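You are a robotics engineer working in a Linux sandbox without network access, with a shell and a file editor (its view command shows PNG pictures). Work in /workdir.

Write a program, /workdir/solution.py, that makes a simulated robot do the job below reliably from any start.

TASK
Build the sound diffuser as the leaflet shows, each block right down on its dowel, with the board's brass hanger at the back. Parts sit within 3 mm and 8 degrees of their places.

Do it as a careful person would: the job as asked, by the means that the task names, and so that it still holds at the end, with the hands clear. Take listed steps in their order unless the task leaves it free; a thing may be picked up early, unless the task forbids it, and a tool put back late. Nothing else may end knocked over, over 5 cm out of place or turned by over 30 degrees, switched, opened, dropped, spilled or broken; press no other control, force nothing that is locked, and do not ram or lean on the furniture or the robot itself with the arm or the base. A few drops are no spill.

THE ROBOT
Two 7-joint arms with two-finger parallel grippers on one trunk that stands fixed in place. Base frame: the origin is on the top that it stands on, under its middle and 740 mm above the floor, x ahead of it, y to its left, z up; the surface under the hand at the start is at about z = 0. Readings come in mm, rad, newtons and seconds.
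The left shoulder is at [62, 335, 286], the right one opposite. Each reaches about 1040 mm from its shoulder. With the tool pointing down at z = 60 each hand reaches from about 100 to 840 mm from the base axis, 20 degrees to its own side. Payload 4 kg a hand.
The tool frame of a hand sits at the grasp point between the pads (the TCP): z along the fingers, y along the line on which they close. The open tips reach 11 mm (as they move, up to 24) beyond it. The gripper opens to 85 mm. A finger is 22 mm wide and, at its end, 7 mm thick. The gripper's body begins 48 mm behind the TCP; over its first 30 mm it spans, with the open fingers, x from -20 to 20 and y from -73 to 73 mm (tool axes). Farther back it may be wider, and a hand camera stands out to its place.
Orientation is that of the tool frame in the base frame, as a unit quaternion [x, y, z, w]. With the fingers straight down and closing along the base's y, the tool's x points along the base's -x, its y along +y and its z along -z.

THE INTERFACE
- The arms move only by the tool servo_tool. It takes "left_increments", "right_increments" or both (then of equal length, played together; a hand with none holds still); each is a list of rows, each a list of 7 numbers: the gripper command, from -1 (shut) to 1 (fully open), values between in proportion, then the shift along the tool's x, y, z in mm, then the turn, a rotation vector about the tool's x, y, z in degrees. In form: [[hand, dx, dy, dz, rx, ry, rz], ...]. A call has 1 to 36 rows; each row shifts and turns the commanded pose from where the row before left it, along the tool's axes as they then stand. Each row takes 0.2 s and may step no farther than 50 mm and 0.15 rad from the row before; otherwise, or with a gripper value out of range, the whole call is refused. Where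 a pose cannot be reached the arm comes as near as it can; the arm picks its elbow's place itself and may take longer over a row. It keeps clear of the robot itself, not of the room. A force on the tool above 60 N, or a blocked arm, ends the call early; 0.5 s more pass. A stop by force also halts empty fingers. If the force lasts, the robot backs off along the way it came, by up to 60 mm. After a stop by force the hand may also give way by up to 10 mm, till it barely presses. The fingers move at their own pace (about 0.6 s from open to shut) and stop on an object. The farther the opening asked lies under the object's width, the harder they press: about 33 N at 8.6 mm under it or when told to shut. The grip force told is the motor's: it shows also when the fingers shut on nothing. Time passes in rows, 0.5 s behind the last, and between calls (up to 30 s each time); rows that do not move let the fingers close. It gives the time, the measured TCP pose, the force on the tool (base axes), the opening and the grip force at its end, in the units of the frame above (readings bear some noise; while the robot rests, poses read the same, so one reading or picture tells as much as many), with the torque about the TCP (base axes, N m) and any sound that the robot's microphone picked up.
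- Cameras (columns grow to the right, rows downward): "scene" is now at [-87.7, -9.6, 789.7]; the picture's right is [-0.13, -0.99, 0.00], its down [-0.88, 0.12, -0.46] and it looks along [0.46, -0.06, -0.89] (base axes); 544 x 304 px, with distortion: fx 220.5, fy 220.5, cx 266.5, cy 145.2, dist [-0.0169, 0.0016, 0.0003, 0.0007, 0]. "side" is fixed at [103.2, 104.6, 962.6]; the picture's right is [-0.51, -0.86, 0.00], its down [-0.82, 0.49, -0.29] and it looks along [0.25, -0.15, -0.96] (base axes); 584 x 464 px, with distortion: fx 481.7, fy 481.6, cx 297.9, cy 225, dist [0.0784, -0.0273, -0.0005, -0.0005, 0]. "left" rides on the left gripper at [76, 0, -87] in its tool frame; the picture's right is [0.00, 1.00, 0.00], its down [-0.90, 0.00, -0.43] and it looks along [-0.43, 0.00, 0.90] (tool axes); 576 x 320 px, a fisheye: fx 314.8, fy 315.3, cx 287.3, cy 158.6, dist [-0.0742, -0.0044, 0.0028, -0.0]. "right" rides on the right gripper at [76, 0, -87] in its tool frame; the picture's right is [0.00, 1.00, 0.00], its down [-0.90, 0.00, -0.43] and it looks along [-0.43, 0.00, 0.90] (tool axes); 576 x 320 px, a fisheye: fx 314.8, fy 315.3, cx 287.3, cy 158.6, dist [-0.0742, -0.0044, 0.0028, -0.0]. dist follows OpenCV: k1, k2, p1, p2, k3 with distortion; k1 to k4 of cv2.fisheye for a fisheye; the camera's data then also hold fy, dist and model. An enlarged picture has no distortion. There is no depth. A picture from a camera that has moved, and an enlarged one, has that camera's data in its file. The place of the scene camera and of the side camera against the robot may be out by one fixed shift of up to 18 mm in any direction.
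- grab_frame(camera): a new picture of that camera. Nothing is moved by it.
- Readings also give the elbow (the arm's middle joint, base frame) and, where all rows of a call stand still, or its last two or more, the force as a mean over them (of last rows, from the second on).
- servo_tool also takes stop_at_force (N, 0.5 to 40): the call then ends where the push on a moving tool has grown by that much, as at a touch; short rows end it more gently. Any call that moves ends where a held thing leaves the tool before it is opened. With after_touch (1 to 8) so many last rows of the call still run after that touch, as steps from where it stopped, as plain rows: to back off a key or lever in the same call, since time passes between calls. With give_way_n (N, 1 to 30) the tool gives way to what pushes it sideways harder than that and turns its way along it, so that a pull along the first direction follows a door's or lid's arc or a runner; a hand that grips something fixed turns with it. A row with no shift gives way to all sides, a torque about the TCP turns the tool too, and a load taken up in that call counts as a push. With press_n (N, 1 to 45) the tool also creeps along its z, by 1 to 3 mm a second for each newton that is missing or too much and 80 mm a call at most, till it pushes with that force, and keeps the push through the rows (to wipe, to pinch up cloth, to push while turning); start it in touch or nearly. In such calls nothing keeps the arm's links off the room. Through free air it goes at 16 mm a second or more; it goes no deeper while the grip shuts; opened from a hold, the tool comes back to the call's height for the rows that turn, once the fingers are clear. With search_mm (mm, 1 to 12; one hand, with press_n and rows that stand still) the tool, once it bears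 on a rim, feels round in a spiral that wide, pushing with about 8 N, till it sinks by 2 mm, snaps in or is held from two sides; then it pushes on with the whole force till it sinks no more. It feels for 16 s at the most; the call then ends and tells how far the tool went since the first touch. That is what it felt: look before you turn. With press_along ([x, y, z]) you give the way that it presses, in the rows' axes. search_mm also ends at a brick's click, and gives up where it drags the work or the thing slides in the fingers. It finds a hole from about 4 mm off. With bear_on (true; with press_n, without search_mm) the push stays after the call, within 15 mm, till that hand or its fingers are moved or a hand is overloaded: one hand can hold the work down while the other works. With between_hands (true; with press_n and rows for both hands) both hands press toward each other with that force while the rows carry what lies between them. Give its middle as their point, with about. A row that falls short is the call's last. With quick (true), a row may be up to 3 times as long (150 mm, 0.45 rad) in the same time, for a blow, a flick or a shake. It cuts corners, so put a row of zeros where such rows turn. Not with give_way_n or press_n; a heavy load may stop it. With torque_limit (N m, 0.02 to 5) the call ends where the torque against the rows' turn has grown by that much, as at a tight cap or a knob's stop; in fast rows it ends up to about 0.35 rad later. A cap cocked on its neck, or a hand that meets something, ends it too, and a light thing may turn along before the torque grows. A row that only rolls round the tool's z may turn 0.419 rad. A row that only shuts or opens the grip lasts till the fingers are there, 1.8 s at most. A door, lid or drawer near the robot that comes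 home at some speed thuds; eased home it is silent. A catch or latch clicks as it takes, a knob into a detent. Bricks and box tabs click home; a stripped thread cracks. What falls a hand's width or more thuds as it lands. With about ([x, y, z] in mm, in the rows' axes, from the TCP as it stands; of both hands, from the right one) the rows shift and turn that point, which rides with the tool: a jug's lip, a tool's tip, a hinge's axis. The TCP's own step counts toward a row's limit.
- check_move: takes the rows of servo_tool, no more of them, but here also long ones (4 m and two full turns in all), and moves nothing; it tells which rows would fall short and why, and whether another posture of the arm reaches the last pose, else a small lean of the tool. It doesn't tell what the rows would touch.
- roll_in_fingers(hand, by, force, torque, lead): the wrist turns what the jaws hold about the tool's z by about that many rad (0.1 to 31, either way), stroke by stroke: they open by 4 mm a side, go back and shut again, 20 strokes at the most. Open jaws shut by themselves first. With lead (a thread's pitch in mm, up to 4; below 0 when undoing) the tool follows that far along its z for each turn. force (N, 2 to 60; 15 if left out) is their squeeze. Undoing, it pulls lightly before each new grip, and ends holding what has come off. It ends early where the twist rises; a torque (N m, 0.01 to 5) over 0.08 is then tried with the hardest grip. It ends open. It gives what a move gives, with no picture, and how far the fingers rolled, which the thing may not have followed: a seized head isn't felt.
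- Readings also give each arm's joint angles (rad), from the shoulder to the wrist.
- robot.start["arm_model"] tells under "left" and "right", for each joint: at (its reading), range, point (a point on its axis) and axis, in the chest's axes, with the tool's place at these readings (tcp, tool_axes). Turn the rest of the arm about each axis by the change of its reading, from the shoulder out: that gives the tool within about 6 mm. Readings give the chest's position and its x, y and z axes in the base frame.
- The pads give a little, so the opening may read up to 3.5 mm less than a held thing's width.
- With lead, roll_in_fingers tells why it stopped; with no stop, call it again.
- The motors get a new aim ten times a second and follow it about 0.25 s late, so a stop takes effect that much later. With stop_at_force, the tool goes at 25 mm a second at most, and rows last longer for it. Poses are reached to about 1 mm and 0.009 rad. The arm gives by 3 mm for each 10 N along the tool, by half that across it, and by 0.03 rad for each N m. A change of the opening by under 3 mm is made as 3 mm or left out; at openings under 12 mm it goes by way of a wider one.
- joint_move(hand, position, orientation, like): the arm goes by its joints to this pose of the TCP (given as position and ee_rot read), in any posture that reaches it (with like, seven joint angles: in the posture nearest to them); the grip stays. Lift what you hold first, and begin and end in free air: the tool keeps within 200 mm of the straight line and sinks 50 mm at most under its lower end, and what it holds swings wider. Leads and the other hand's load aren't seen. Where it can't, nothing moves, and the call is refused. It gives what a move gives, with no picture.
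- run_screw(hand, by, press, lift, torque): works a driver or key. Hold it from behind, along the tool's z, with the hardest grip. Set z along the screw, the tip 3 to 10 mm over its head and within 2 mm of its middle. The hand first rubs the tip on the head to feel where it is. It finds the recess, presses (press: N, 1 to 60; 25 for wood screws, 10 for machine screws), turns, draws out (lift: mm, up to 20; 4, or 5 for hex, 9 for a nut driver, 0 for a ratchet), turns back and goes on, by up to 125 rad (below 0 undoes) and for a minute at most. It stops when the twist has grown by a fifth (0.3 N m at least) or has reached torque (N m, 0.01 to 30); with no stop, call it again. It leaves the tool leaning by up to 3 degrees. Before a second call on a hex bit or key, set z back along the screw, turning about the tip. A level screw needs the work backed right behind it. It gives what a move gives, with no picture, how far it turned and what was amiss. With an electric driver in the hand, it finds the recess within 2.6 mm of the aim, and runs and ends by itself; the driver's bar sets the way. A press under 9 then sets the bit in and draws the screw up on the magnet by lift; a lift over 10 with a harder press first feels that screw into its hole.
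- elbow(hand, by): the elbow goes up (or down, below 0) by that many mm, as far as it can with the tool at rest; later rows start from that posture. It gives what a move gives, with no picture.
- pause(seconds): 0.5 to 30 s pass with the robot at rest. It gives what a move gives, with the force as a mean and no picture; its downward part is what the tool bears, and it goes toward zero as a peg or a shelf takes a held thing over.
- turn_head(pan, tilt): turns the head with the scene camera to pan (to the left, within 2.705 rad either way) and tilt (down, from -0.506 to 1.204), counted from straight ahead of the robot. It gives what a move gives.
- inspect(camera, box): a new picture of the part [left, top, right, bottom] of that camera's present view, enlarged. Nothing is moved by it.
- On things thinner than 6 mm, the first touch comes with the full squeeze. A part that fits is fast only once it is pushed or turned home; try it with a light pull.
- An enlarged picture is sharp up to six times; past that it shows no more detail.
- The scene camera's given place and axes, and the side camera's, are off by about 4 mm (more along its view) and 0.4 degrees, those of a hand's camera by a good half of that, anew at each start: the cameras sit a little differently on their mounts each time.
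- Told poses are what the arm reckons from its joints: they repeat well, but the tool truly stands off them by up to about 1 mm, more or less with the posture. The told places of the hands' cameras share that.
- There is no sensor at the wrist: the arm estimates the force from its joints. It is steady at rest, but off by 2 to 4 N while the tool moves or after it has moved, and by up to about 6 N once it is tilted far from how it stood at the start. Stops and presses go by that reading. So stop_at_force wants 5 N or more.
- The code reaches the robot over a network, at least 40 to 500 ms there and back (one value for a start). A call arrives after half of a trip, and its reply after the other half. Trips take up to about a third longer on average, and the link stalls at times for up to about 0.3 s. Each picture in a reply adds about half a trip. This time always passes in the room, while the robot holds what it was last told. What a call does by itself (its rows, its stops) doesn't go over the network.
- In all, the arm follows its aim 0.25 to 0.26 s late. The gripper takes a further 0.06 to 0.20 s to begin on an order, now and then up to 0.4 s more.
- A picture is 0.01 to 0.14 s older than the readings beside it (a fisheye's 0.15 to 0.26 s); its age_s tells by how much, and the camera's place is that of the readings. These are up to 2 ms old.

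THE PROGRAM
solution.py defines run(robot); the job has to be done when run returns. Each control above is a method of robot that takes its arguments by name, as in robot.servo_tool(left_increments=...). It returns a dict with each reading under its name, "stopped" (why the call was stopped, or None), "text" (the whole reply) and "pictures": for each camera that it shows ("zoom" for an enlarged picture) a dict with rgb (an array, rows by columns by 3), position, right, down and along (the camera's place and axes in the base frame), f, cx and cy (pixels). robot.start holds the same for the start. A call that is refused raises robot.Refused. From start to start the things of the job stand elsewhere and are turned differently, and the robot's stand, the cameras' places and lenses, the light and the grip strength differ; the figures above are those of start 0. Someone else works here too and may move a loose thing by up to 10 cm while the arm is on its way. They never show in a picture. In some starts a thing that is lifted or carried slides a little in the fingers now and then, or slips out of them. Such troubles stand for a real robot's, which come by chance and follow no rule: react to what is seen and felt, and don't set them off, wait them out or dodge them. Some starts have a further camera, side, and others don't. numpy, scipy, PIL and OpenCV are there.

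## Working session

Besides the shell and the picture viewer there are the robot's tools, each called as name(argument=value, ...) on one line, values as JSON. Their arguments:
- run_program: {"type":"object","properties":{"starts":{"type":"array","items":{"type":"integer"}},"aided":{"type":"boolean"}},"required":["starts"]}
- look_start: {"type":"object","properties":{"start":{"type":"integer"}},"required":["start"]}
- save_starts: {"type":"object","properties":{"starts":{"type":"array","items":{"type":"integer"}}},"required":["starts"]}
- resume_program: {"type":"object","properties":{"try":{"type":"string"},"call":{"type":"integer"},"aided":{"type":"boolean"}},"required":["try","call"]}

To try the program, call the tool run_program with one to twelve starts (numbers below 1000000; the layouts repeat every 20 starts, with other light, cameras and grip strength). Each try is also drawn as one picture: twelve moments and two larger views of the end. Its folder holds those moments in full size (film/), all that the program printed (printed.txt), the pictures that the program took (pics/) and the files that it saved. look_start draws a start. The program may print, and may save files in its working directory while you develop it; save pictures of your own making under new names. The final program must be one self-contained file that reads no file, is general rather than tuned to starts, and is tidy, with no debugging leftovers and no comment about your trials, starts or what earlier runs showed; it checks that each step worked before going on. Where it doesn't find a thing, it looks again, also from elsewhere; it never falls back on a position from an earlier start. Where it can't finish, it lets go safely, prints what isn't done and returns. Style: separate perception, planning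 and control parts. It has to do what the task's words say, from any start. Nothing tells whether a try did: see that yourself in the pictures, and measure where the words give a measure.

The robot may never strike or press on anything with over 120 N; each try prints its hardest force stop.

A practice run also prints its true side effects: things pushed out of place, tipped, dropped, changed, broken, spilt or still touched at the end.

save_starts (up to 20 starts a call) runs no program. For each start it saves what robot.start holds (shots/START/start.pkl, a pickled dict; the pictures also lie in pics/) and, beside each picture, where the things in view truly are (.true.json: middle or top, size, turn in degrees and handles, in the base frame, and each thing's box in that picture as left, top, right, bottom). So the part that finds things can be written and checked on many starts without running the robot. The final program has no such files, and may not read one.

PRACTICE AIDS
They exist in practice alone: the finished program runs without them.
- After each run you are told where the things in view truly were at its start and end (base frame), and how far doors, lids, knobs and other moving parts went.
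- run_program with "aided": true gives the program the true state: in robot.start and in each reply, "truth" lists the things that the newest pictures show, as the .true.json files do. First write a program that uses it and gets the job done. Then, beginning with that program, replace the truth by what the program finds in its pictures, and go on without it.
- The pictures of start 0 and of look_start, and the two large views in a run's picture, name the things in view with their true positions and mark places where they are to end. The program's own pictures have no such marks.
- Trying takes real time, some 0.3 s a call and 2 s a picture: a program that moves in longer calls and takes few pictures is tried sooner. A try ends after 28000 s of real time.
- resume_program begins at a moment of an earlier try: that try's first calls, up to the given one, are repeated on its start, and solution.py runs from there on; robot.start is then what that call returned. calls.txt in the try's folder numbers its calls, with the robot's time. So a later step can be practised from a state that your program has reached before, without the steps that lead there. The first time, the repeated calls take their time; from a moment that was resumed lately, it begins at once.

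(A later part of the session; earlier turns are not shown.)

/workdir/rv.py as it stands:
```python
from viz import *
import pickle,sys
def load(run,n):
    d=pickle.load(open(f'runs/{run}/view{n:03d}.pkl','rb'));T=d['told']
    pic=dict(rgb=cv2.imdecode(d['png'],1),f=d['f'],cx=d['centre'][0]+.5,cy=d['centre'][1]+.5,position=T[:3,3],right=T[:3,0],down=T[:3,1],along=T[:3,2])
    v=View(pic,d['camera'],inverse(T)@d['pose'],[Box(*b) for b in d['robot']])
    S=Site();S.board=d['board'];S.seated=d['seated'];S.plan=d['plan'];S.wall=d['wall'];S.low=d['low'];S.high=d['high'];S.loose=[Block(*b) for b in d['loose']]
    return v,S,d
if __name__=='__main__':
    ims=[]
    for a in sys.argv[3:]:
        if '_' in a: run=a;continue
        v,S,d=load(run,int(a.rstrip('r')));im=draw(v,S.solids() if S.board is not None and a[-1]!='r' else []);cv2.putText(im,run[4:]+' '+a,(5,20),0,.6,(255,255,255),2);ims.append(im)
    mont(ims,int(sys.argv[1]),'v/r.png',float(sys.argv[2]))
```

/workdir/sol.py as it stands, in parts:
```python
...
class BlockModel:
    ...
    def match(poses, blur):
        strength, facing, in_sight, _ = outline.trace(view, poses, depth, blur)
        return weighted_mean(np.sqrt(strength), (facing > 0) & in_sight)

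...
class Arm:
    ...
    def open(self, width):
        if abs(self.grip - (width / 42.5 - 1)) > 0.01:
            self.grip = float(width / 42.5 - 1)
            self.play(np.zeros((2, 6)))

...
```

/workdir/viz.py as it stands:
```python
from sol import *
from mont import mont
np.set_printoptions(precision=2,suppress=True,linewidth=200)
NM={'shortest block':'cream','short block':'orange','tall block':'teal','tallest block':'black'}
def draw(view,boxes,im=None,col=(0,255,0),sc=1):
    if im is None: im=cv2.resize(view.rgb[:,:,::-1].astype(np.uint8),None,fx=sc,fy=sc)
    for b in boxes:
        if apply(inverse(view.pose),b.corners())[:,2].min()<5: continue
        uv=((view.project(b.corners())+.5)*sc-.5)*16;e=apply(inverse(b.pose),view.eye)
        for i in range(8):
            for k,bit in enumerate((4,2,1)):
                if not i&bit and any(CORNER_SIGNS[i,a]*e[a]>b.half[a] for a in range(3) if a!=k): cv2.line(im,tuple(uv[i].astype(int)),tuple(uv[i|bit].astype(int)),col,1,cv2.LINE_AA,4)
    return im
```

run_program(starts=[40,41,42,43,44,46,47,48,49,50,51,52], aided=true)

```text
start 40: the program ran to its end; ended at 221 s after 112 calls; force stops 0; side effects: dif block1e is still touched; picture: runs/009_start40/film.png
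truly, at the start (base frame, mm): dowel board middle [321.0, -21.0, 16.0], turned -91.0 degrees; short block middle [293.0, 210.0, 28.0], turned 94.0 degrees; tallest block middle [485.0, 211.0, 53.0], turned 135.0 degrees; shortest block middle [143.0, 202.0, 15.0], turned 96.0 degrees; tall block middle [387.0, 253.0, 40.0], turned 89.0 degrees; short block middle [311.0, 137.0, 28.0], turned 87.0 degrees; tall block middle [372.0, 182.0, 40.0], turned 77.0 degrees; shortest block middle [253.0, 141.0, 15.0], turned 98.0 degrees; tallest block middle [496.0, 74.0, 53.0], turned 94.0 degrees; short block middle [315.0, -201.0, 28.0], turned 72.0 degrees; tallest block middle [490.0, -82.0, 53.0], turned 106.0 degrees; shortest block middle [153.0, -157.0, 15.0], turned 72.0 degrees; tall block middle [423.0, -197.0, 40.0], turned 74.0 degrees; short block middle [305.0, -265.0, 28.0], turned 91.0 degrees; tallest block middle [455.0, -278.0, 53.0], turned 124.0 degrees; shortest block middle [214.0, -232.0, 15.0], turned 100.0 degrees
truly, at the end (base frame, mm): dowel board middle [321.0, -21.0, 16.0], turned -91.0 degrees; short block middle [293.0, 210.0, 28.0], turned 94.0 degrees; tallest block middle [485.0, 211.0, 53.0], turned 135.0 degrees; shortest block middle [289.0, 60.0, 33.0], turned 89.0 degrees; tall block middle [387.0, 253.0, 40.0], turned 89.0 degrees; short block middle [311.0, 137.0, 28.0], turned 87.0 degrees; tall block middle [372.0, 182.0, 40.0], turned 77.0 degrees; shortest block middle [329.0, 19.0, 33.0], turned 89.0 degrees; tallest block middle [496.0, 74.0, 53.0], turned 94.0 degrees; short block middle [315.0, -201.0, 28.0], turned 72.0 degrees; tallest block middle [490.0, -82.0, 53.0], turned 106.0 degrees; shortest block middle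 [264.0, -74.0, 41.0], turned 93.0 degrees; tall block middle [423.0, -197.0, 40.0], turned 74.0 degrees; short block middle [305.0, -265.0, 28.0], turned 91.0 degrees; tallest block middle [455.0, -278.0, 53.0], turned 124.0 degrees; shortest block middle [369.0, -22.0, 33.0], turned 90.0 degrees
Setback with a cream block: the block slipped out of the fingers.
Setback with a cream block: the left arm did not arrive: stopped (left hand): the held thing left the tool; the commanded pose is now the measured one.
Setback with a cream block: the board is not where it was.
Not done: holding.

start 41: the program ran to its end; ended at 579 s after 280 calls; force stops 0; side effects: none; picture: runs/009_start41/film.png
truly, at the start (base frame, mm): dowel board middle [386.0, -32.0, 16.0], turned -83.0 degrees; short block middle [170.0, 169.0, 28.0], turned 66.0 degrees; tallest block middle [470.0, 207.0, 53.0], turned 74.0 degrees; shortest block middle [254.0, 227.0, 15.0], turned 79.0 degrees; tall block middle [381.0, 243.0, 40.0], turned 75.0 degrees; short block middle [302.0, 163.0, 28.0], turned 96.0 degrees; tall block middle [381.0, 162.0, 40.0], turned 63.0 degrees; shortest block middle [213.0, 102.0, 15.0], turned 100.0 degrees; tallest block middle [446.0, 137.0, 53.0], turned 109.0 degrees; short block middle [316.0, -206.0, 28.0], turned 99.0 degrees; tallest block middle [470.0, -200.0, 53.0], turned 106.0 degrees; shortest block middle [185.0, -79.0, 15.0], turned 113.0 degrees; tall block middle [387.0, -203.0, 40.0], turned 112.0 degrees; short block middle [292.0, -263.0, 28.0], turned 87.0 degrees; tallest block middle [459.0, -275.0, 53.0], turned 123.0 degrees; shortest block middle [221.0, -216.0, 15.0], turned 100.0 degrees
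truly, at the end (base frame, mm): dowel board middle [386.0, -32.0, 16.0], turned -83.0 degrees; short block middle [308.0, -2.0, 46.0], turned 8.0 degrees; tallest block middle [304.0, 38.0, 71.0], turned 7.0 degrees; shortest block middle [388.0, 8.0, 33.0], turned 98.0 degrees; tall block middle [382.0, 48.0, 58.0], turned 98.0 degrees; short block middle [422.0, 53.0, 46.0], turned 98.0 degrees; tall block middle [348.0, 3.0, 58.0], turned 99.0 degrees; shortest block middle [344.0, 43.0, 33.0], turned 97.0 degrees; tallest block middle [428.0, 13.0, 71.0], turned 97.0 degrees; short block middle [354.0, -36.0, 46.0], turned 98.0 degrees; tallest block middle [403.0, -111.0, 71.0], turned 98.0 degrees; shortest block middle [432.0, -26.0, 33.0], turned -173.0 degrees; tall block middle [324.0, -121.0, 58.0], turned 97.0 degrees; short block middle [443.0, -105.0, 46.0], turned 97.0 degrees; tallest block middle [359.0, -76.0, 71.0], turned -173.0 degrees; shortest block middle [319.0, -81.0, 33.0], turned 98.0 degrees
The diffuser is built.

start 42: the program ran to its end; ended at 192 s after 91 calls; force stops 0; side effects: none; picture: runs/009_start42/film.png
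truly, at the start (base frame, mm): dowel board middle [406.0, -238.0, 16.0], turned -90.0 degrees; short block middle [310.0, -5.0, 28.0], turned 86.0 degrees; tallest block middle [456.0, -3.0, 53.0], turned 85.0 degrees; shortest block middle [125.0, -21.0, 15.0], turned 90.0 degrees; tall block middle [371.0, 15.0, 40.0], turned 84.0 degrees; short block middle [244.0, -140.0, 28.0], turned 97.0 degrees; tall block middle [372.0, -43.0, 40.0], turned 83.0 degrees; shortest block middle [250.0, -15.0, 15.0], turned 110.0 degrees; tallest block middle [467.0, -76.0, 53.0], turned 111.0 degrees; short block middle [213.0, -317.0, 28.0], turned 59.0 degrees; tallest block middle [451.0, -402.0, 53.0], turned 60.0 degrees; shortest block middle [144.0, -294.0, 15.0], turned 115.0 degrees; tall block middle [378.0, -399.0, 40.0], turned 87.0 degrees; short block middle [301.0, -451.0, 28.0], turned 105.0 degrees; tallest block middle [469.0, -483.0, 53.0], turned 95.0 degrees; shortest block middle [225.0, -455.0, 15.0], turned 80.0 degrees
truly, at the end (base frame, mm): dowel board middle [406.0, -238.0, 16.0], turned -90.0 degrees; short block middle [310.0, -5.0, 28.0], turned 86.0 degrees; tallest block middle [456.0, -3.0, 53.0], turned 85.0 degrees; shortest block middle [334.0, -278.0, 33.0], turned 89.0 degrees; tall block middle [371.0, 15.0, 40.0], turned 84.0 degrees; short block middle [244.0, -140.0, 28.0], turned 97.0 degrees; tall block middle [372.0, -43.0, 40.0], turned 83.0 degrees; shortest block middle [374.0, -158.0, 33.0], turned 89.0 degrees; tallest block middle [467.0, -76.0, 53.0], turned 111.0 degrees; short block middle [213.0, -317.0, 28.0], turned 58.0 degrees; tallest block middle [451.0, -402.0, 53.0], turned 60.0 degrees; shortest block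 middle [414.0, -199.0, 33.0], turned 179.0 degrees; tall block middle [378.0, -399.0, 40.0], turned 87.0 degrees; short block middle [301.0, -451.0, 28.0], turned 105.0 degrees; tallest block middle [469.0, -483.0, 53.0], turned 95.0 degrees; shortest block middle [225.0, -455.0, 15.0], turned 80.0 degrees
Not done: no cream block can be taken.

start 43: the program ran to its end; ended at 567 s after 271 calls; force stops 0; side effects: none; picture: runs/009_start43/film.png
truly, at the start (base frame, mm): dowel board middle [392.0, -28.0, 16.0], turned -92.0 degrees; short block middle [310.0, 235.0, 28.0], turned 107.0 degrees; tallest block middle [454.0, 215.0, 53.0], turned 82.0 degrees; shortest block middle [192.0, 198.0, 15.0], turned 101.0 degrees; tall block middle [393.0, 205.0, 40.0], turned 111.0 degrees; short block middle [234.0, 25.0, 28.0], turned 60.0 degrees; tall block middle [399.0, 136.0, 40.0], turned 101.0 degrees; shortest block middle [323.0, 146.0, 15.0], turned 96.0 degrees; tallest block middle [469.0, 139.0, 53.0], turned 92.0 degrees; short block middle [242.0, -137.0, 28.0], turned 86.0 degrees; tallest block middle [470.0, -187.0, 53.0], turned 100.0 degrees; shortest block middle [185.0, -209.0, 15.0], turned 84.0 degrees; tall block middle [402.0, -209.0, 40.0], turned 63.0 degrees; short block middle [333.0, -252.0, 28.0], turned 105.0 degrees; tallest block middle [492.0, -251.0, 53.0], turned 87.0 degrees; shortest block middle [242.0, -232.0, 15.0], turned 89.0 degrees
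truly, at the end (base frame, mm): dowel board middle [392.0, -28.0, 16.0], turned -92.0 degrees; short block middle [443.0, 51.0, 46.0], turned 88.0 degrees; tallest block middle [322.0, 54.0, 71.0], turned 88.0 degrees; shortest block middle [363.0, 53.0, 33.0], turned 89.0 degrees; tall block middle [402.0, 52.0, 58.0], turned 88.0 degrees; short block middle [322.0, 15.0, 46.0], turned 89.0 degrees; tall block middle [361.0, 13.0, 58.0], turned 88.0 degrees; shortest block middle [402.0, 11.0, 33.0], turned 88.0 degrees; tallest block middle [441.0, 11.0, 71.0], turned 88.0 degrees; short block middle [360.0, -27.0, 46.0], turned 88.0 degrees; tallest block middle [397.0, -108.0, 71.0], turned 88.0 degrees; shortest block middle [319.0, -65.0, 33.0], turned 88.0 degrees; tall block middle [318.0, -105.0, 58.0], turned 88.0 degrees; short block middle [399.0, -68.0, 46.0], turned 88.0 degrees; tallest block middle [400.0, -28.0, 71.0], turned 88.0 degrees; shortest block middle [440.0, -30.0, 33.0], turned 89.0 degrees
The diffuser is built.

start 44: the program ran to its end; ended at 177 s after 74 calls; force stops 0; side effects: none; picture: runs/009_start44/film.png
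truly, at the start (base frame, mm): dowel board middle [361.0, -29.0, 16.0], turned -82.0 degrees; short block middle [326.0, 204.0, 28.0], turned -73.0 degrees; tallest block middle [461.0, 222.0, 53.0], turned 91.0 degrees; shortest block middle [225.0, 236.0, 15.0], turned 88.0 degrees; tall block middle [396.0, 196.0, 40.0], turned 97.0 degrees; short block middle [328.0, 140.0, 28.0], turned 92.0 degrees; tall block middle [388.0, 137.0, 40.0], turned 89.0 degrees; shortest block middle [168.0, 127.0, 15.0], turned 108.0 degrees; tallest block middle [468.0, 152.0, 53.0], turned 100.0 degrees; short block middle [289.0, -210.0, 28.0], turned 95.0 degrees; tallest block middle [472.0, -205.0, 53.0], turned 75.0 degrees; shortest block middle [129.0, -93.0, 15.0], turned 108.0 degrees; tall block middle [388.0, -203.0, 40.0], turned 79.0 degrees; short block middle [338.0, -272.0, 28.0], turned 80.0 degrees; tallest block middle [508.0, -296.0, 53.0], turned 100.0 degrees; shortest block middle [139.0, -199.0, 15.0], turned 54.0 degrees
truly, at the end (base frame, mm): dowel board middle [361.0, -29.0, 16.0], turned -82.0 degrees; short block middle [326.0, 204.0, 28.0], turned -73.0 degrees; tallest block middle [461.0, 222.0, 53.0], turned 91.0 degrees; shortest block middle [408.0, -22.0, 33.0], turned 8.0 degrees; tall block middle [396.0, 196.0, 40.0], turned 97.0 degrees; short block middle [328.0, 140.0, 28.0], turned 92.0 degrees; tall block middle [388.0, 137.0, 40.0], turned 89.0 degrees; shortest block middle [317.0, 45.0, 33.0], turned 99.0 degrees; tallest block middle [468.0, 152.0, 53.0], turned 100.0 degrees; short block middle [289.0, -210.0, 28.0], turned 95.0 degrees; tallest block middle [472.0, -205.0, 53.0], turned 75.0 degrees; shortest block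 middle [295.0, -79.0, 33.0], turned 98.0 degrees; tall block middle [388.0, -203.0, 40.0], turned 79.0 degrees; short block middle [338.0, -272.0, 28.0], turned 80.0 degrees; tallest block middle [508.0, -296.0, 53.0], turned 100.0 degrees; shortest block middle [341.0, -113.0, 33.0], turned 99.0 degrees
Not done: no cream block can be taken.

start 46: the program ran to its end; ended at 738 s after 289 calls; force stops 0; side effects: none; picture: runs/009_start46/film.png
truly, at the start (base frame, mm): dowel board middle [375.0, -141.0, 16.0], turned -93.0 degrees; short block middle [290.0, 128.0, 28.0], turned 82.0 degrees; tallest block middle [452.0, 105.0, 53.0], turned 111.0 degrees; shortest block middle [158.0, -3.0, 15.0], turned 110.0 degrees; tall block middle [380.0, 94.0, 40.0], turned 82.0 degrees; short block middle [210.0, -94.0, 28.0], turned 94.0 degrees; tall block middle [377.0, 29.0, 40.0], turned 88.0 degrees; shortest block middle [297.0, 45.0, 15.0], turned 76.0 degrees; tallest block middle [448.0, 35.0, 53.0], turned 103.0 degrees; short block middle [295.0, -301.0, 28.0], turned 83.0 degrees; tallest block middle [481.0, -303.0, 53.0], turned 84.0 degrees; shortest block middle [144.0, -244.0, 15.0], turned 83.0 degrees; tall block middle [371.0, -296.0, 40.0], turned 90.0 degrees; short block middle [334.0, -372.0, 28.0], turned 81.0 degrees; tallest block middle [495.0, -398.0, 53.0], turned 82.0 degrees; shortest block middle [174.0, -303.0, 15.0], turned 101.0 degrees
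truly, at the end (base frame, mm): dowel board middle [375.0, -144.0, 16.0], turned -94.0 degrees; short block middle [427.0, -67.0, 46.0], turned 86.0 degrees; tallest block middle [424.0, -107.0, 71.0], turned 86.0 degrees; shortest block middle [348.0, -62.0, 33.0], turned 86.0 degrees; tall block middle [345.0, -102.0, 58.0], turned 87.0 degrees; short block middle [305.0, -99.0, 46.0], turned 87.0 degrees; tall block middle [388.0, -65.0, 58.0], turned 86.0 degrees; shortest block middle [385.0, -105.0, 33.0], turned 87.0 degrees; tallest block middle [307.0, -59.0, 71.0], turned 87.0 degrees; short block middle [343.0, -142.0, 46.0], turned 87.0 degrees; tallest block middle [377.0, -225.0, 71.0], turned 85.0 degrees; shortest block middle [300.0, -179.0, 33.0], turned 86.0 degrees; tall block middle [303.0, -140.0, 58.0], turned 86.0 degrees; short block middle [380.0, -185.0, 46.0], turned 88.0 degrees; tallest block middle [382.0, -144.0, 71.0], turned 87.0 degrees; shortest block middle [337.0, -222.0, 33.0], turned 177.0 degrees
Setback with a cream block: joint_move was refused: it found no way there; nothing moved.
The diffuser is built.

start 47: the program ran to its end; ended at 672 s after 285 calls; force stops 0; side effects: none; picture: runs/009_start47/film.png
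truly, at the start (base frame, mm): dowel board middle [374.0, -78.0, 16.0], turned -85.0 degrees; short block middle [301.0, 151.0, 28.0], turned 117.0 degrees; tallest block middle [485.0, 165.0, 53.0], turned 67.0 degrees; shortest block middle [147.0, 87.0, 15.0], turned 78.0 degrees; tall block middle [389.0, 172.0, 40.0], turned 143.0 degrees; short block middle [199.0, -31.0, 28.0], turned 65.0 degrees; tall block middle [392.0, 90.0, 40.0], turned 87.0 degrees; shortest block middle [247.0, 85.0, 15.0], turned 88.0 degrees; tallest block middle [478.0, 93.0, 53.0], turned 65.0 degrees; short block middle [339.0, -241.0, 28.0], turned 102.0 degrees; tallest block middle [470.0, -248.0, 53.0], turned 81.0 degrees; shortest block middle [246.0, -242.0, 15.0], turned 112.0 degrees; tall block middle [399.0, -258.0, 40.0], turned 102.0 degrees; short block middle [293.0, -317.0, 28.0], turned 88.0 degrees; tallest block middle [475.0, -329.0, 53.0], turned 90.0 degrees; shortest block middle [154.0, -313.0, 15.0], turned 124.0 degrees
truly, at the end (base frame, mm): dowel board middle [367.0, -79.0, 16.0], turned -87.0 degrees; short block middle [410.0, 4.0, 46.0], turned 94.0 degrees; tallest block middle [412.0, -36.0, 71.0], turned 93.0 degrees; shortest block middle [330.0, -1.0, 33.0], turned 94.0 degrees; tall block middle [333.0, -41.0, 58.0], turned 93.0 degrees; short block middle [293.0, -42.0, 46.0], turned 93.0 degrees; tall block middle [370.0, 1.0, 58.0], turned 94.0 degrees; shortest block middle [373.0, -39.0, 33.0], turned 93.0 degrees; tallest block middle [291.0, -3.0, 71.0], turned 93.0 degrees; short block middle [377.0, -118.0, 46.0], turned 94.0 degrees; tallest block middle [379.0, -158.0, 71.0], turned 92.0 degrees; shortest block middle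 [297.0, -123.0, 33.0], turned 95.0 degrees; tall block middle [417.0, -116.0, 58.0], turned 93.0 degrees; short block middle [335.0, -80.0, 46.0], turned 93.0 degrees; tallest block middle [375.0, -79.0, 71.0], turned 93.0 degrees; shortest block middle [340.0, -160.0, 33.0], turned 93.0 degrees
Setback with a cream block: the block is not in the fingers.
Setback with a cream block: joint_move was refused: it found no way there; nothing moved.
The diffuser is built.

start 48: the program ran to its end; ended at 206 s after 87 calls; force stops 0; side effects: none; picture: runs/009_start48/film.png
truly, at the start (base frame, mm): dowel board middle [383.0, -71.0, 16.0], turned 87.0 degrees; short block middle [296.0, 164.0, 28.0], turned 107.0 degrees; tallest block middle [470.0, 177.0, 53.0], turned 76.0 degrees; shortest block middle [120.0, 120.0, 15.0], turned 81.0 degrees; tall block middle [367.0, 145.0, 40.0], turned 103.0 degrees; short block middle [188.0, -9.0, 28.0], turned 69.0 degrees; tall block middle [374.0, 88.0, 40.0], turned 91.0 degrees; shortest block middle [182.0, 77.0, 15.0], turned 76.0 degrees; tallest block middle [445.0, 117.0, 53.0], turned 92.0 degrees; short block middle [201.0, -184.0, 28.0], turned 90.0 degrees; tallest block middle [453.0, -259.0, 53.0], turned 106.0 degrees; shortest block middle [135.0, -183.0, 15.0], turned 71.0 degrees; tall block middle [381.0, -241.0, 40.0], turned 83.0 degrees; short block middle [173.0, -294.0, 28.0], turned 86.0 degrees; tallest block middle [484.0, -347.0, 53.0], turned 111.0 degrees; shortest block middle [302.0, -287.0, 15.0], turned 59.0 degrees
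truly, at the end (base frame, mm): dowel board middle [395.0, -70.0, 16.0], turned -90.0 degrees; short block middle [296.0, 164.0, 28.0], turned 107.0 degrees; tallest block middle [470.0, 177.0, 53.0], turned 76.0 degrees; shortest block middle [402.0, -30.0, 33.0], turned 90.0 degrees; tall block middle [367.0, 145.0, 40.0], turned 103.0 degrees; short block middle [188.0, -9.0, 28.0], turned 69.0 degrees; tall block middle [374.0, 88.0, 40.0], turned 91.0 degrees; shortest block middle [363.0, 10.0, 33.0], turned 91.0 degrees; tallest block middle [445.0, 117.0, 53.0], turned 92.0 degrees; short block middle [201.0, -184.0, 28.0], turned 90.0 degrees; tallest block middle [453.0, -259.0, 53.0], turned 106.0 degrees; shortest block middle [323.0, -110.0, 33.0], turned 90.0 degrees; tall block middle [381.0, -241.0, 40.0], turned 83.0 degrees; short block middle [173.0, -294.0, 28.0], turned 86.0 degrees; tallest block middle [484.0, -347.0, 53.0], turned 111.0 degrees; shortest block middle [362.0, -150.0, 33.0], turned 90.0 degrees
Not done: no cream block can be taken.

start 49: the program ran to its end; ended at 151 s after 72 calls; force stops 0; side effects: dif block1d is still touched; picture: runs/009_start49/film.png
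truly, at the start (base frame, mm): dowel board middle [373.0, -80.0, 16.0], turned -90.0 degrees; short block middle [302.0, 154.0, 28.0], turned 81.0 degrees; tallest block middle [439.0, 155.0, 53.0], turned 119.0 degrees; shortest block middle [151.0, 61.0, 15.0], turned 101.0 degrees; tall block middle [373.0, 162.0, 40.0], turned 87.0 degrees; short block middle [306.0, 96.0, 28.0], turned 88.0 degrees; tall block middle [365.0, 83.0, 40.0], turned 86.0 degrees; shortest block middle [230.0, 88.0, 15.0], turned 111.0 degrees; tallest block middle [447.0, 77.0, 53.0], turned 76.0 degrees; short block middle [303.0, -249.0, 28.0], turned 40.0 degrees; tallest block middle [439.0, -252.0, 53.0], turned 75.0 degrees; shortest block middle [166.0, -227.0, 15.0], turned 84.0 degrees; tall block middle [378.0, -249.0, 40.0], turned 87.0 degrees; short block middle [294.0, -332.0, 28.0], turned 71.0 degrees; tallest block middle [479.0, -330.0, 53.0], turned 96.0 degrees; shortest block middle [184.0, -332.0, 15.0], turned 88.0 degrees
truly, at the end (base frame, mm): dowel board middle [373.0, -80.0, 16.0], turned -90.0 degrees; short block middle [302.0, 154.0, 28.0], turned 81.0 degrees; tallest block middle [439.0, 155.0, 53.0], turned 119.0 degrees; shortest block middle [380.0, -40.0, 33.0], turned 90.0 degrees; tall block middle [373.0, 162.0, 40.0], turned 87.0 degrees; short block middle [306.0, 96.0, 28.0], turned 88.0 degrees; tall block middle [365.0, 83.0, 40.0], turned 86.0 degrees; shortest block middle [340.0, 0.0, 33.0], turned 90.0 degrees; tallest block middle [447.0, 77.0, 53.0], turned 76.0 degrees; short block middle [303.0, -249.0, 28.0], turned 40.0 degrees; tallest block middle [439.0, -252.0, 53.0], turned 75.0 degrees; shortest block middle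 [300.0, -120.0, 33.0], turned 89.0 degrees; tall block middle [378.0, -249.0, 40.0], turned 87.0 degrees; short block middle [294.0, -332.0, 28.0], turned 71.0 degrees; tallest block middle [479.0, -330.0, 53.0], turned 96.0 degrees; shortest block middle [185.0, -332.0, 135.0], turned 87.0 degrees
Setback with a cream block: joint_move was refused: it found no way there; nothing moved.
Not done: holding.

start 50: the program ran to its end; ended at 21 s after 13 calls; force stops 0; side effects: none; picture: runs/009_start50/film.png
truly, at the start (base frame, mm): dowel board middle [352.0, -327.0, 16.0], turned -87.0 degrees; short block middle [337.0, -78.0, 28.0], turned 88.0 degrees; tallest block middle [462.0, -83.0, 53.0], turned 70.0 degrees; shortest block middle [232.0, -73.0, 15.0], turned 54.0 degrees; tall block middle [395.0, -83.0, 40.0], turned 105.0 degrees; short block middle [300.0, -148.0, 28.0], turned 119.0 degrees; tall block middle [423.0, -148.0, 40.0], turned 88.0 degrees; shortest block middle [125.0, -229.0, 15.0], turned 69.0 degrees; tallest block middle [486.0, -152.0, 53.0], turned 97.0 degrees; short block middle [303.0, -496.0, 28.0], turned 89.0 degrees; tallest block middle [447.0, -507.0, 53.0], turned 63.0 degrees; shortest block middle [138.0, -405.0, 15.0], turned 107.0 degrees; tall block middle [375.0, -510.0, 40.0], turned 90.0 degrees; short block middle [299.0, -577.0, 28.0], turned 68.0 degrees; tallest block middle [438.0, -582.0, 53.0], turned 92.0 degrees; shortest block middle [105.0, -492.0, 15.0], turned 64.0 degrees
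truly, at the end (base frame, mm): dowel board middle [352.0, -327.0, 16.0], turned -87.0 degrees; short block middle [337.0, -78.0, 28.0], turned 88.0 degrees; tallest block middle [462.0, -83.0, 53.0], turned 70.0 degrees; shortest block middle [232.0, -73.0, 15.0], turned 54.0 degrees; tall block middle [395.0, -83.0, 40.0], turned 105.0 degrees; short block middle [300.0, -148.0, 28.0], turned 119.0 degrees; tall block middle [423.0, -148.0, 40.0], turned 88.0 degrees; shortest block middle [125.0, -229.0, 15.0], turned 69.0 degrees; tallest block middle [486.0, -152.0, 53.0], turned 97.0 degrees; short block middle [303.0, -496.0, 28.0], turned 89.0 degrees; tallest block middle [447.0, -507.0, 53.0], turned 63.0 degrees; shortest block middle [138.0, -405.0, 15.0], turned 107.0 degrees; tall block middle [375.0, -510.0, 40.0], turned 90.0 degrees; short block middle [299.0, -577.0, 28.0], turned 68.0 degrees; tallest block middle [438.0, -582.0, 53.0], turned 92.0 degrees; shortest block middle [105.0, -492.0, 15.0], turned 64.0 degrees
Not done: the leaflet could not be read.

start 51: the program ran to its end; ended at 665 s after 289 calls; force stops 0; side effects: none; picture: runs/009_start51/film.png
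truly, at the start (base frame, mm): dowel board middle [347.0, -136.0, 16.0], turned -88.0 degrees; short block middle [299.0, 123.0, 28.0], turned 76.0 degrees; tallest block middle [438.0, 146.0, 53.0], turned 98.0 degrees; shortest block middle [234.0, 94.0, 15.0], turned 97.0 degrees; tall block middle [367.0, 124.0, 40.0], turned 112.0 degrees; short block middle [302.0, 33.0, 28.0], turned 91.0 degrees; tall block middle [364.0, 29.0, 40.0], turned 96.0 degrees; shortest block middle [112.0, -66.0, 15.0], turned 61.0 degrees; tallest block middle [452.0, 74.0, 53.0], turned 69.0 degrees; short block middle [304.0, -304.0, 28.0], turned 103.0 degrees; tallest block middle [481.0, -295.0, 53.0], turned 114.0 degrees; shortest block middle [196.0, -261.0, 15.0], turned 89.0 degrees; tall block middle [372.0, -308.0, 40.0], turned 88.0 degrees; short block middle [310.0, -369.0, 28.0], turned 87.0 degrees; tallest block middle [443.0, -380.0, 53.0], turned 92.0 degrees; shortest block middle [199.0, -341.0, 15.0], turned 119.0 degrees
truly, at the end (base frame, mm): dowel board middle [346.0, -138.0, 16.0], turned -88.0 degrees; short block middle [272.0, -100.0, 46.0], turned 92.0 degrees; tallest block middle [392.0, -97.0, 71.0], turned 92.0 degrees; shortest block middle [312.0, -59.0, 33.0], turned 92.0 degrees; tall block middle [351.0, -58.0, 58.0], turned 92.0 degrees; short block middle [391.0, -57.0, 46.0], turned 92.0 degrees; tall block middle [312.0, -99.0, 58.0], turned 92.0 degrees; shortest block middle [353.0, -98.0, 33.0], turned 91.0 degrees; tallest block middle [271.0, -60.0, 71.0], turned 92.0 degrees; short block middle [314.0, -139.0, 46.0], turned 92.0 degrees; tallest block middle [354.0, -138.0, 71.0], turned -179.0 degrees; shortest block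 middle [275.0, -181.0, 33.0], turned 92.0 degrees; tall block middle [274.0, -141.0, 58.0], turned 92.0 degrees; short block middle [355.0, -178.0, 46.0], turned 92.0 degrees; tallest block middle [356.0, -218.0, 71.0], turned 91.0 degrees; shortest block middle [394.0, -137.0, 33.0], turned -177.0 degrees
The diffuser is built.

start 52: the program ran to its end; ended at 671 s after 297 calls; force stops 0; side effects: none; picture: runs/009_start52/film.png
truly, at the start (base frame, mm): dowel board middle [384.0, -30.0, 16.0], turned -2.0 degrees; short block middle [288.0, 206.0, 28.0], turned 90.0 degrees; tallest block middle [470.0, 213.0, 53.0], turned 58.0 degrees; shortest block middle [158.0, 166.0, 15.0], turned 96.0 degrees; tall block middle [368.0, 192.0, 40.0], turned 91.0 degrees; short block middle [197.0, 20.0, 28.0], turned -140.0 degrees; tall block middle [379.0, 125.0, 40.0], turned 88.0 degrees; shortest block middle [105.0, 6.0, 15.0], turned 116.0 degrees; tallest block middle [438.0, 140.0, 53.0], turned 92.0 degrees; short block middle [306.0, -195.0, 28.0], turned 83.0 degrees; tallest block middle [477.0, -184.0, 53.0], turned 87.0 degrees; shortest block middle [160.0, -122.0, 15.0], turned 64.0 degrees; tall block middle [378.0, -210.0, 40.0], turned 121.0 degrees; short block middle [319.0, -286.0, 28.0], turned 90.0 degrees; tallest block middle [449.0, -246.0, 53.0], turned 115.0 degrees; shortest block middle [207.0, -191.0, 15.0], turned 100.0 degrees
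truly, at the end (base frame, mm): dowel board middle [389.0, -30.0, 16.0], turned -90.0 degrees; short block middle [317.0, 10.0, 46.0], turned 90.0 degrees; tallest block middle [317.0, 50.0, 71.0], turned -1.0 degrees; shortest block middle [357.0, 50.0, 33.0], turned 90.0 degrees; tall block middle [357.0, 9.0, 58.0], turned 90.0 degrees; short block middle [437.0, 49.0, 46.0], turned -90.0 degrees; tall block middle [397.0, 50.0, 58.0], turned 90.0 degrees; shortest block middle [397.0, 10.0, 33.0], turned 90.0 degrees; tallest block middle [437.0, 10.0, 71.0], turned 90.0 degrees; short block middle [396.0, -70.0, 46.0], turned 90.0 degrees; tallest block middle [396.0, -110.0, 71.0], turned 90.0 degrees; shortest block middle [436.0, -31.0, 33.0], turned 90.0 degrees; tall block middle [316.0, -30.0, 58.0], turned 179.0 degrees; short block middle [357.0, -31.0, 46.0], turned 89.0 degrees; tallest block middle [396.0, -31.0, 71.0], turned 180.0 degrees; shortest block middle [316.0, -70.0, 33.0], turned 90.0 degrees
The diffuser is built.
```

```bash
cd /workdir; cat > an.py <<'E'
import sys,glob,re,numpy as np
for f in sorted(glob.glob(f'runs/{sys.argv[1]}*/log.txt')):
    T=open(f).read();out=[]
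    for seg in T.split('NEXT')[1:]:
        m=re.match(r" \('(\w)\w*', '(\w).*lean (\d+)",seg)
        if not m: out.append('NONE');continue
        H=[(float(a),np.array(b.split(),float)) for a,b in re.findall(r'held m([\d.]+) \[(.*?)\]',seg)]
        s=m[1]+m[2].upper()+('^'+m[3] if m[3]!='0' else '')
        for a,h in H:
            if np.abs(h).max()>1.5 or a<.6: s+='(%.2f:%.1f,%.1f,%.1f,%.0f°)'%(a,*h[[0,1,2,4]])
        s+='R'*(len(H)-1)+'S'*seg.count('search_mm')+'!'*seg.count('!!!');out.append(s)
    print(f.split('/')[1],*out,re.findall('END.*',T))
E
python an.py 009; grep -B3 -A1 '!!!' runs/009_start40/log.txt | cut -c1-230
```

```text
009_start40 cL! cR cL! cL cR cR^30(0.80:-0.1,0.0,-0.8,4°)(0.78:1.0,-0.2,-0.4,18°)(0.91:-3.0,0.4,-0.0,0°)RRRS!! ['END real 332 cpu 20']
009_start41 cL cL cL cL(0.79:-0.2,-0.4,-0.7,2°) cR(0.87:-1.0,0.2,-1.0,2°)(0.86:-0.1,-0.0,0.5,-2°)R oRR oR oR^10 oR oR^10 tRR tR tR tR tR bR bR bR bR bL(0.79:-0.8,0.2,-0.2,-2°)RS ['END real 799 cpu 30']
009_start42 cL(0.79:-0.8,-1.0,-0.3,2°) cL cL^20 cR^40R NONE ['END real 282 cpu 16']
009_start43 cL cL cL cL^20 cR^20 oRR oR oR oR oR^10(0.90:-1.6,-0.4,-0.4,0°) tR tR tR tR tR bR bR bR bR bL ['END real 767 cpu 33']
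009_start44 cL cL cL^10 cL^30 NONE ['END real 243 cpu 18']
009_start46 cR cL^10! cL^10(0.80:-0.1,-1.6,-1.1,1°) cL^20 cL^20 cR^40(0.90:-1.7,-0.7,-0.2,-0°) oR oR oR^10R oR^20(0.87:0.0,-0.4,-1.9,-0°)RS oR^30 tR tR tR tR tR^10 bR bR bR bR bR ['END real 952 cpu 42']
009_start47 cL cL^10! cLRS cL^20 cL^20! cR^20 cR^40 oR oR oR^10 oR^10 oR tR tR tR tR tR bR bR bR bR bR ['END real 839 cpu 37']
009_start48 cL cL^10 cL cL^10 NONE ['END real 297 cpu 19']
009_start49 cL cLR cL cL^10!! ['END real 202 cpu 14']
009_start50 ['END real 26 cpu 2']
009_start51 cL cL cL^10 cL^10(0.83:1.0,-0.8,1.8,0°) cR^10 oR oR(0.85:-0.3,0.4,2.9,0°)R oR oR^10 oL tLRS tLR tRR tR(0.71:-2.9,-0.8,-1.4,-19°)(0.82:-2.1,1.0,4.0,7°)RRRS tR bR bR bR bR bR ['END real 946 cpu 31']
009_start52 cR cL cL cL^10(0.82:-0.8,-0.2,-0.7,2°)R cL^20 oL oL oR oR oR tR tR tR tRR tR bRR bR bR bR bL ['END real 892 cpu 33']
  #31 62s servo l [ 153.4 -156.5   33. ] F [0.7 0.3 0.9] w 37.9 
  #32 64s servo l [ 153.3 -155.8  154.7] F [ 0.  -0.6 -0.4] w 37.9 
  #33 66s joint l [248.8 -60.1 154.2] F [-0.4  0.5  0.5] w 0.0 stopped (left hand): the held thing left the tool; the commanded pose is now the measured one heard: thud
!!! Setback the block slipped out of the fingers
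  #34 67s servo l [248.7 -60.2 154.1] F [-0.4  0.5  0.5] w 56.4 
--
  #59 117s servo l [ 213.4 -231.3   33.8] F [-0.3  0.6  0.5] w 37.9 
  #60 119s servo l [ 213.4 -231.2  154.4] F [-0.5 -0.6 -1. ] w 37.9 
  #61 120s joint l [ 262.4 -165.2  155.1] F [ 1.4  1.  -0.4] w 0.0 stopped (left hand): the held thing left the tool; the commanded pose is now the measured one heard: thud
!!! Setback the left arm did not arrive: stopped (left hand): the held thing left the tool; the commanded pose is now the measured one
  #62 122s servo l [ 259.5 -168.   155.2] F [-0.4  0.3 -1. ] w 56.4 
--
    board m0.37 [ 308.4 -100.9    0.   179.3]
    board m0.26 [ 258.1 -137.6    0.   172.1]
    board m0.36 [268.8 -60.4   0.  179.3]
!!! Setback the board is not where it was
!!! Stuck holding
END real 332 cpu 20
```

```bash
cd /workdir && sed -n '/#61 120s/,$p' runs/009_start40/log.txt | grep -v "board m" | cut -c1-150 | grep -E "NEXT|look|loose" | head -30; tail -8 runs/009_start42/log.txt | cut -c1-150; grep -h -B4 'refused' runs/009_start4[679]/log.txt | cut -c1-150; python rv.py 4 .8 009_start40 15 16 18 19 24 25 26 27 29 31 33 34
```

```text
  #65 look scene pic 25
    loose [3, 5, 5, 5] lack [1, 0, 0, 0] wall -471.0 weak []
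  #66 look scene pic 26
    loose [3, 5, 5, 5] lack [1, 0, 0, 0] wall -471.0 weak []
  #67 look scene pic 27
    loose [3, 5, 5, 5] lack [1, 0, 0, 0] wall -471.0 weak []
  #68 look scene pic 28
    loose [3, 5, 5, 5] lack [1, 0, 0, 0] wall -471.0 weak []
NEXT ('cream', 'left', array([ 237.6, -185.7]), (0, 2), 'cost 3.6 lean 0', 56.0)
  #70 look left pic 29
    loose [3, 5, 5, 5] lack [1, 0, 0, 0] wall -471.0 weak []
  #75 look left pic 30
  #79 look left pic 31
  #81 look scene pic 32
    loose [2, 5, 5, 5] lack [1, 0, 0, 0] wall -471.0 weak []
  #82 look scene pic 33
    loose [2, 5, 5, 5] lack [1, 0, 0, 0] wall -471.0 weak []
NEXT ('cream', 'right', array([253.2, 141.5]), (1, 1), 'cost 5.0 lean 0', 47.0)
  #84 look right pic 34
    loose [2, 5, 5, 5] lack [1, 0, 0, 0] wall -471.0 weak [('cream', array([254.4, 141.6]), np.float64(0.44))]
  #89 look right pic 35
  #93 look right pic 36
  #95 look scene pic 37
    loose [1, 5, 5, 5] lack [1, 0, 0, 0] wall -471.0 weak []
  #96 look scene pic 38
    loose [1, 5, 5, 5] lack [1, 0, 0, 0] wall -471.0 weak []
NEXT ('cream', 'right', array([ 326.8, -335.6]), (2, 4), 'cost 14.2 lean 30', 47.0)
  #98 look right pic 39
    loose [1, 5, 5, 5] lack [1, 0, 0, 0] wall -471.0 weak []
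  #103 look right pic 40
  #89 191s joint r [ 317.7 -518.8  419.4] F [-1.5  1.5  0.3] w 47.2 
  #90 look scene pic 35
    loose [0, 5, 5, 5] lack [1, 0, 0, 0] wall -669.0 weak []
  #91 look scene pic 36
    loose [0, 5, 5, 5] lack [1, 0, 0, 0] wall -669.0 weak []
NEXT None
!!! Stuck no cream block can be taken
END real 282 cpu 16
    loose [3, 5, 5, 5] lack [1, 0, 0, 0] wall -561.0 weak []
  #44 look scene pic 20
    loose [3, 5, 5, 5] lack [1, 0, 0, 0] wall -561.0 weak []
NEXT ('cream', 'left', array([ 144.2, -244.2]), (2, 4), 'cost 4.9 lean 10', 56.0)
!!! Setback joint_move was refused: it found no way there; nothing moved
--
  #74 189s servo l [414.5 -71.  165.2] F [-3.9  1.4 -0.5] w 47.3 
  #75 look left pic 26
    board m0.79 [354.6 -79.1   0.    3.1]
NEXT ('cream', 'left', array([ 154. , -312.8]), (2, 4), 'cost 3.6 lean 20', 56.0)
!!! Setback joint_move was refused: it found no way there; nothing moved
--
    loose [3, 5, 5, 5] lack [0, 0, 0, 0] wall -519.0 weak []
  #69 147s servo l [ 186.9 -332.2   35. ] F [-0.9  1.5  0.2] w 56.2 stop_at_force 
  #70 149s servo l [ 186.9 -332.2   35.1] F [-0.9  1.8 -0.2] w 38.5 
  #71 150s servo l [ 187.7 -332.2  155.2] F [ 0.2  1.  -0.8] w 38.5 
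!!! Setback joint_move was refused: it found no way there; nothing moved
```

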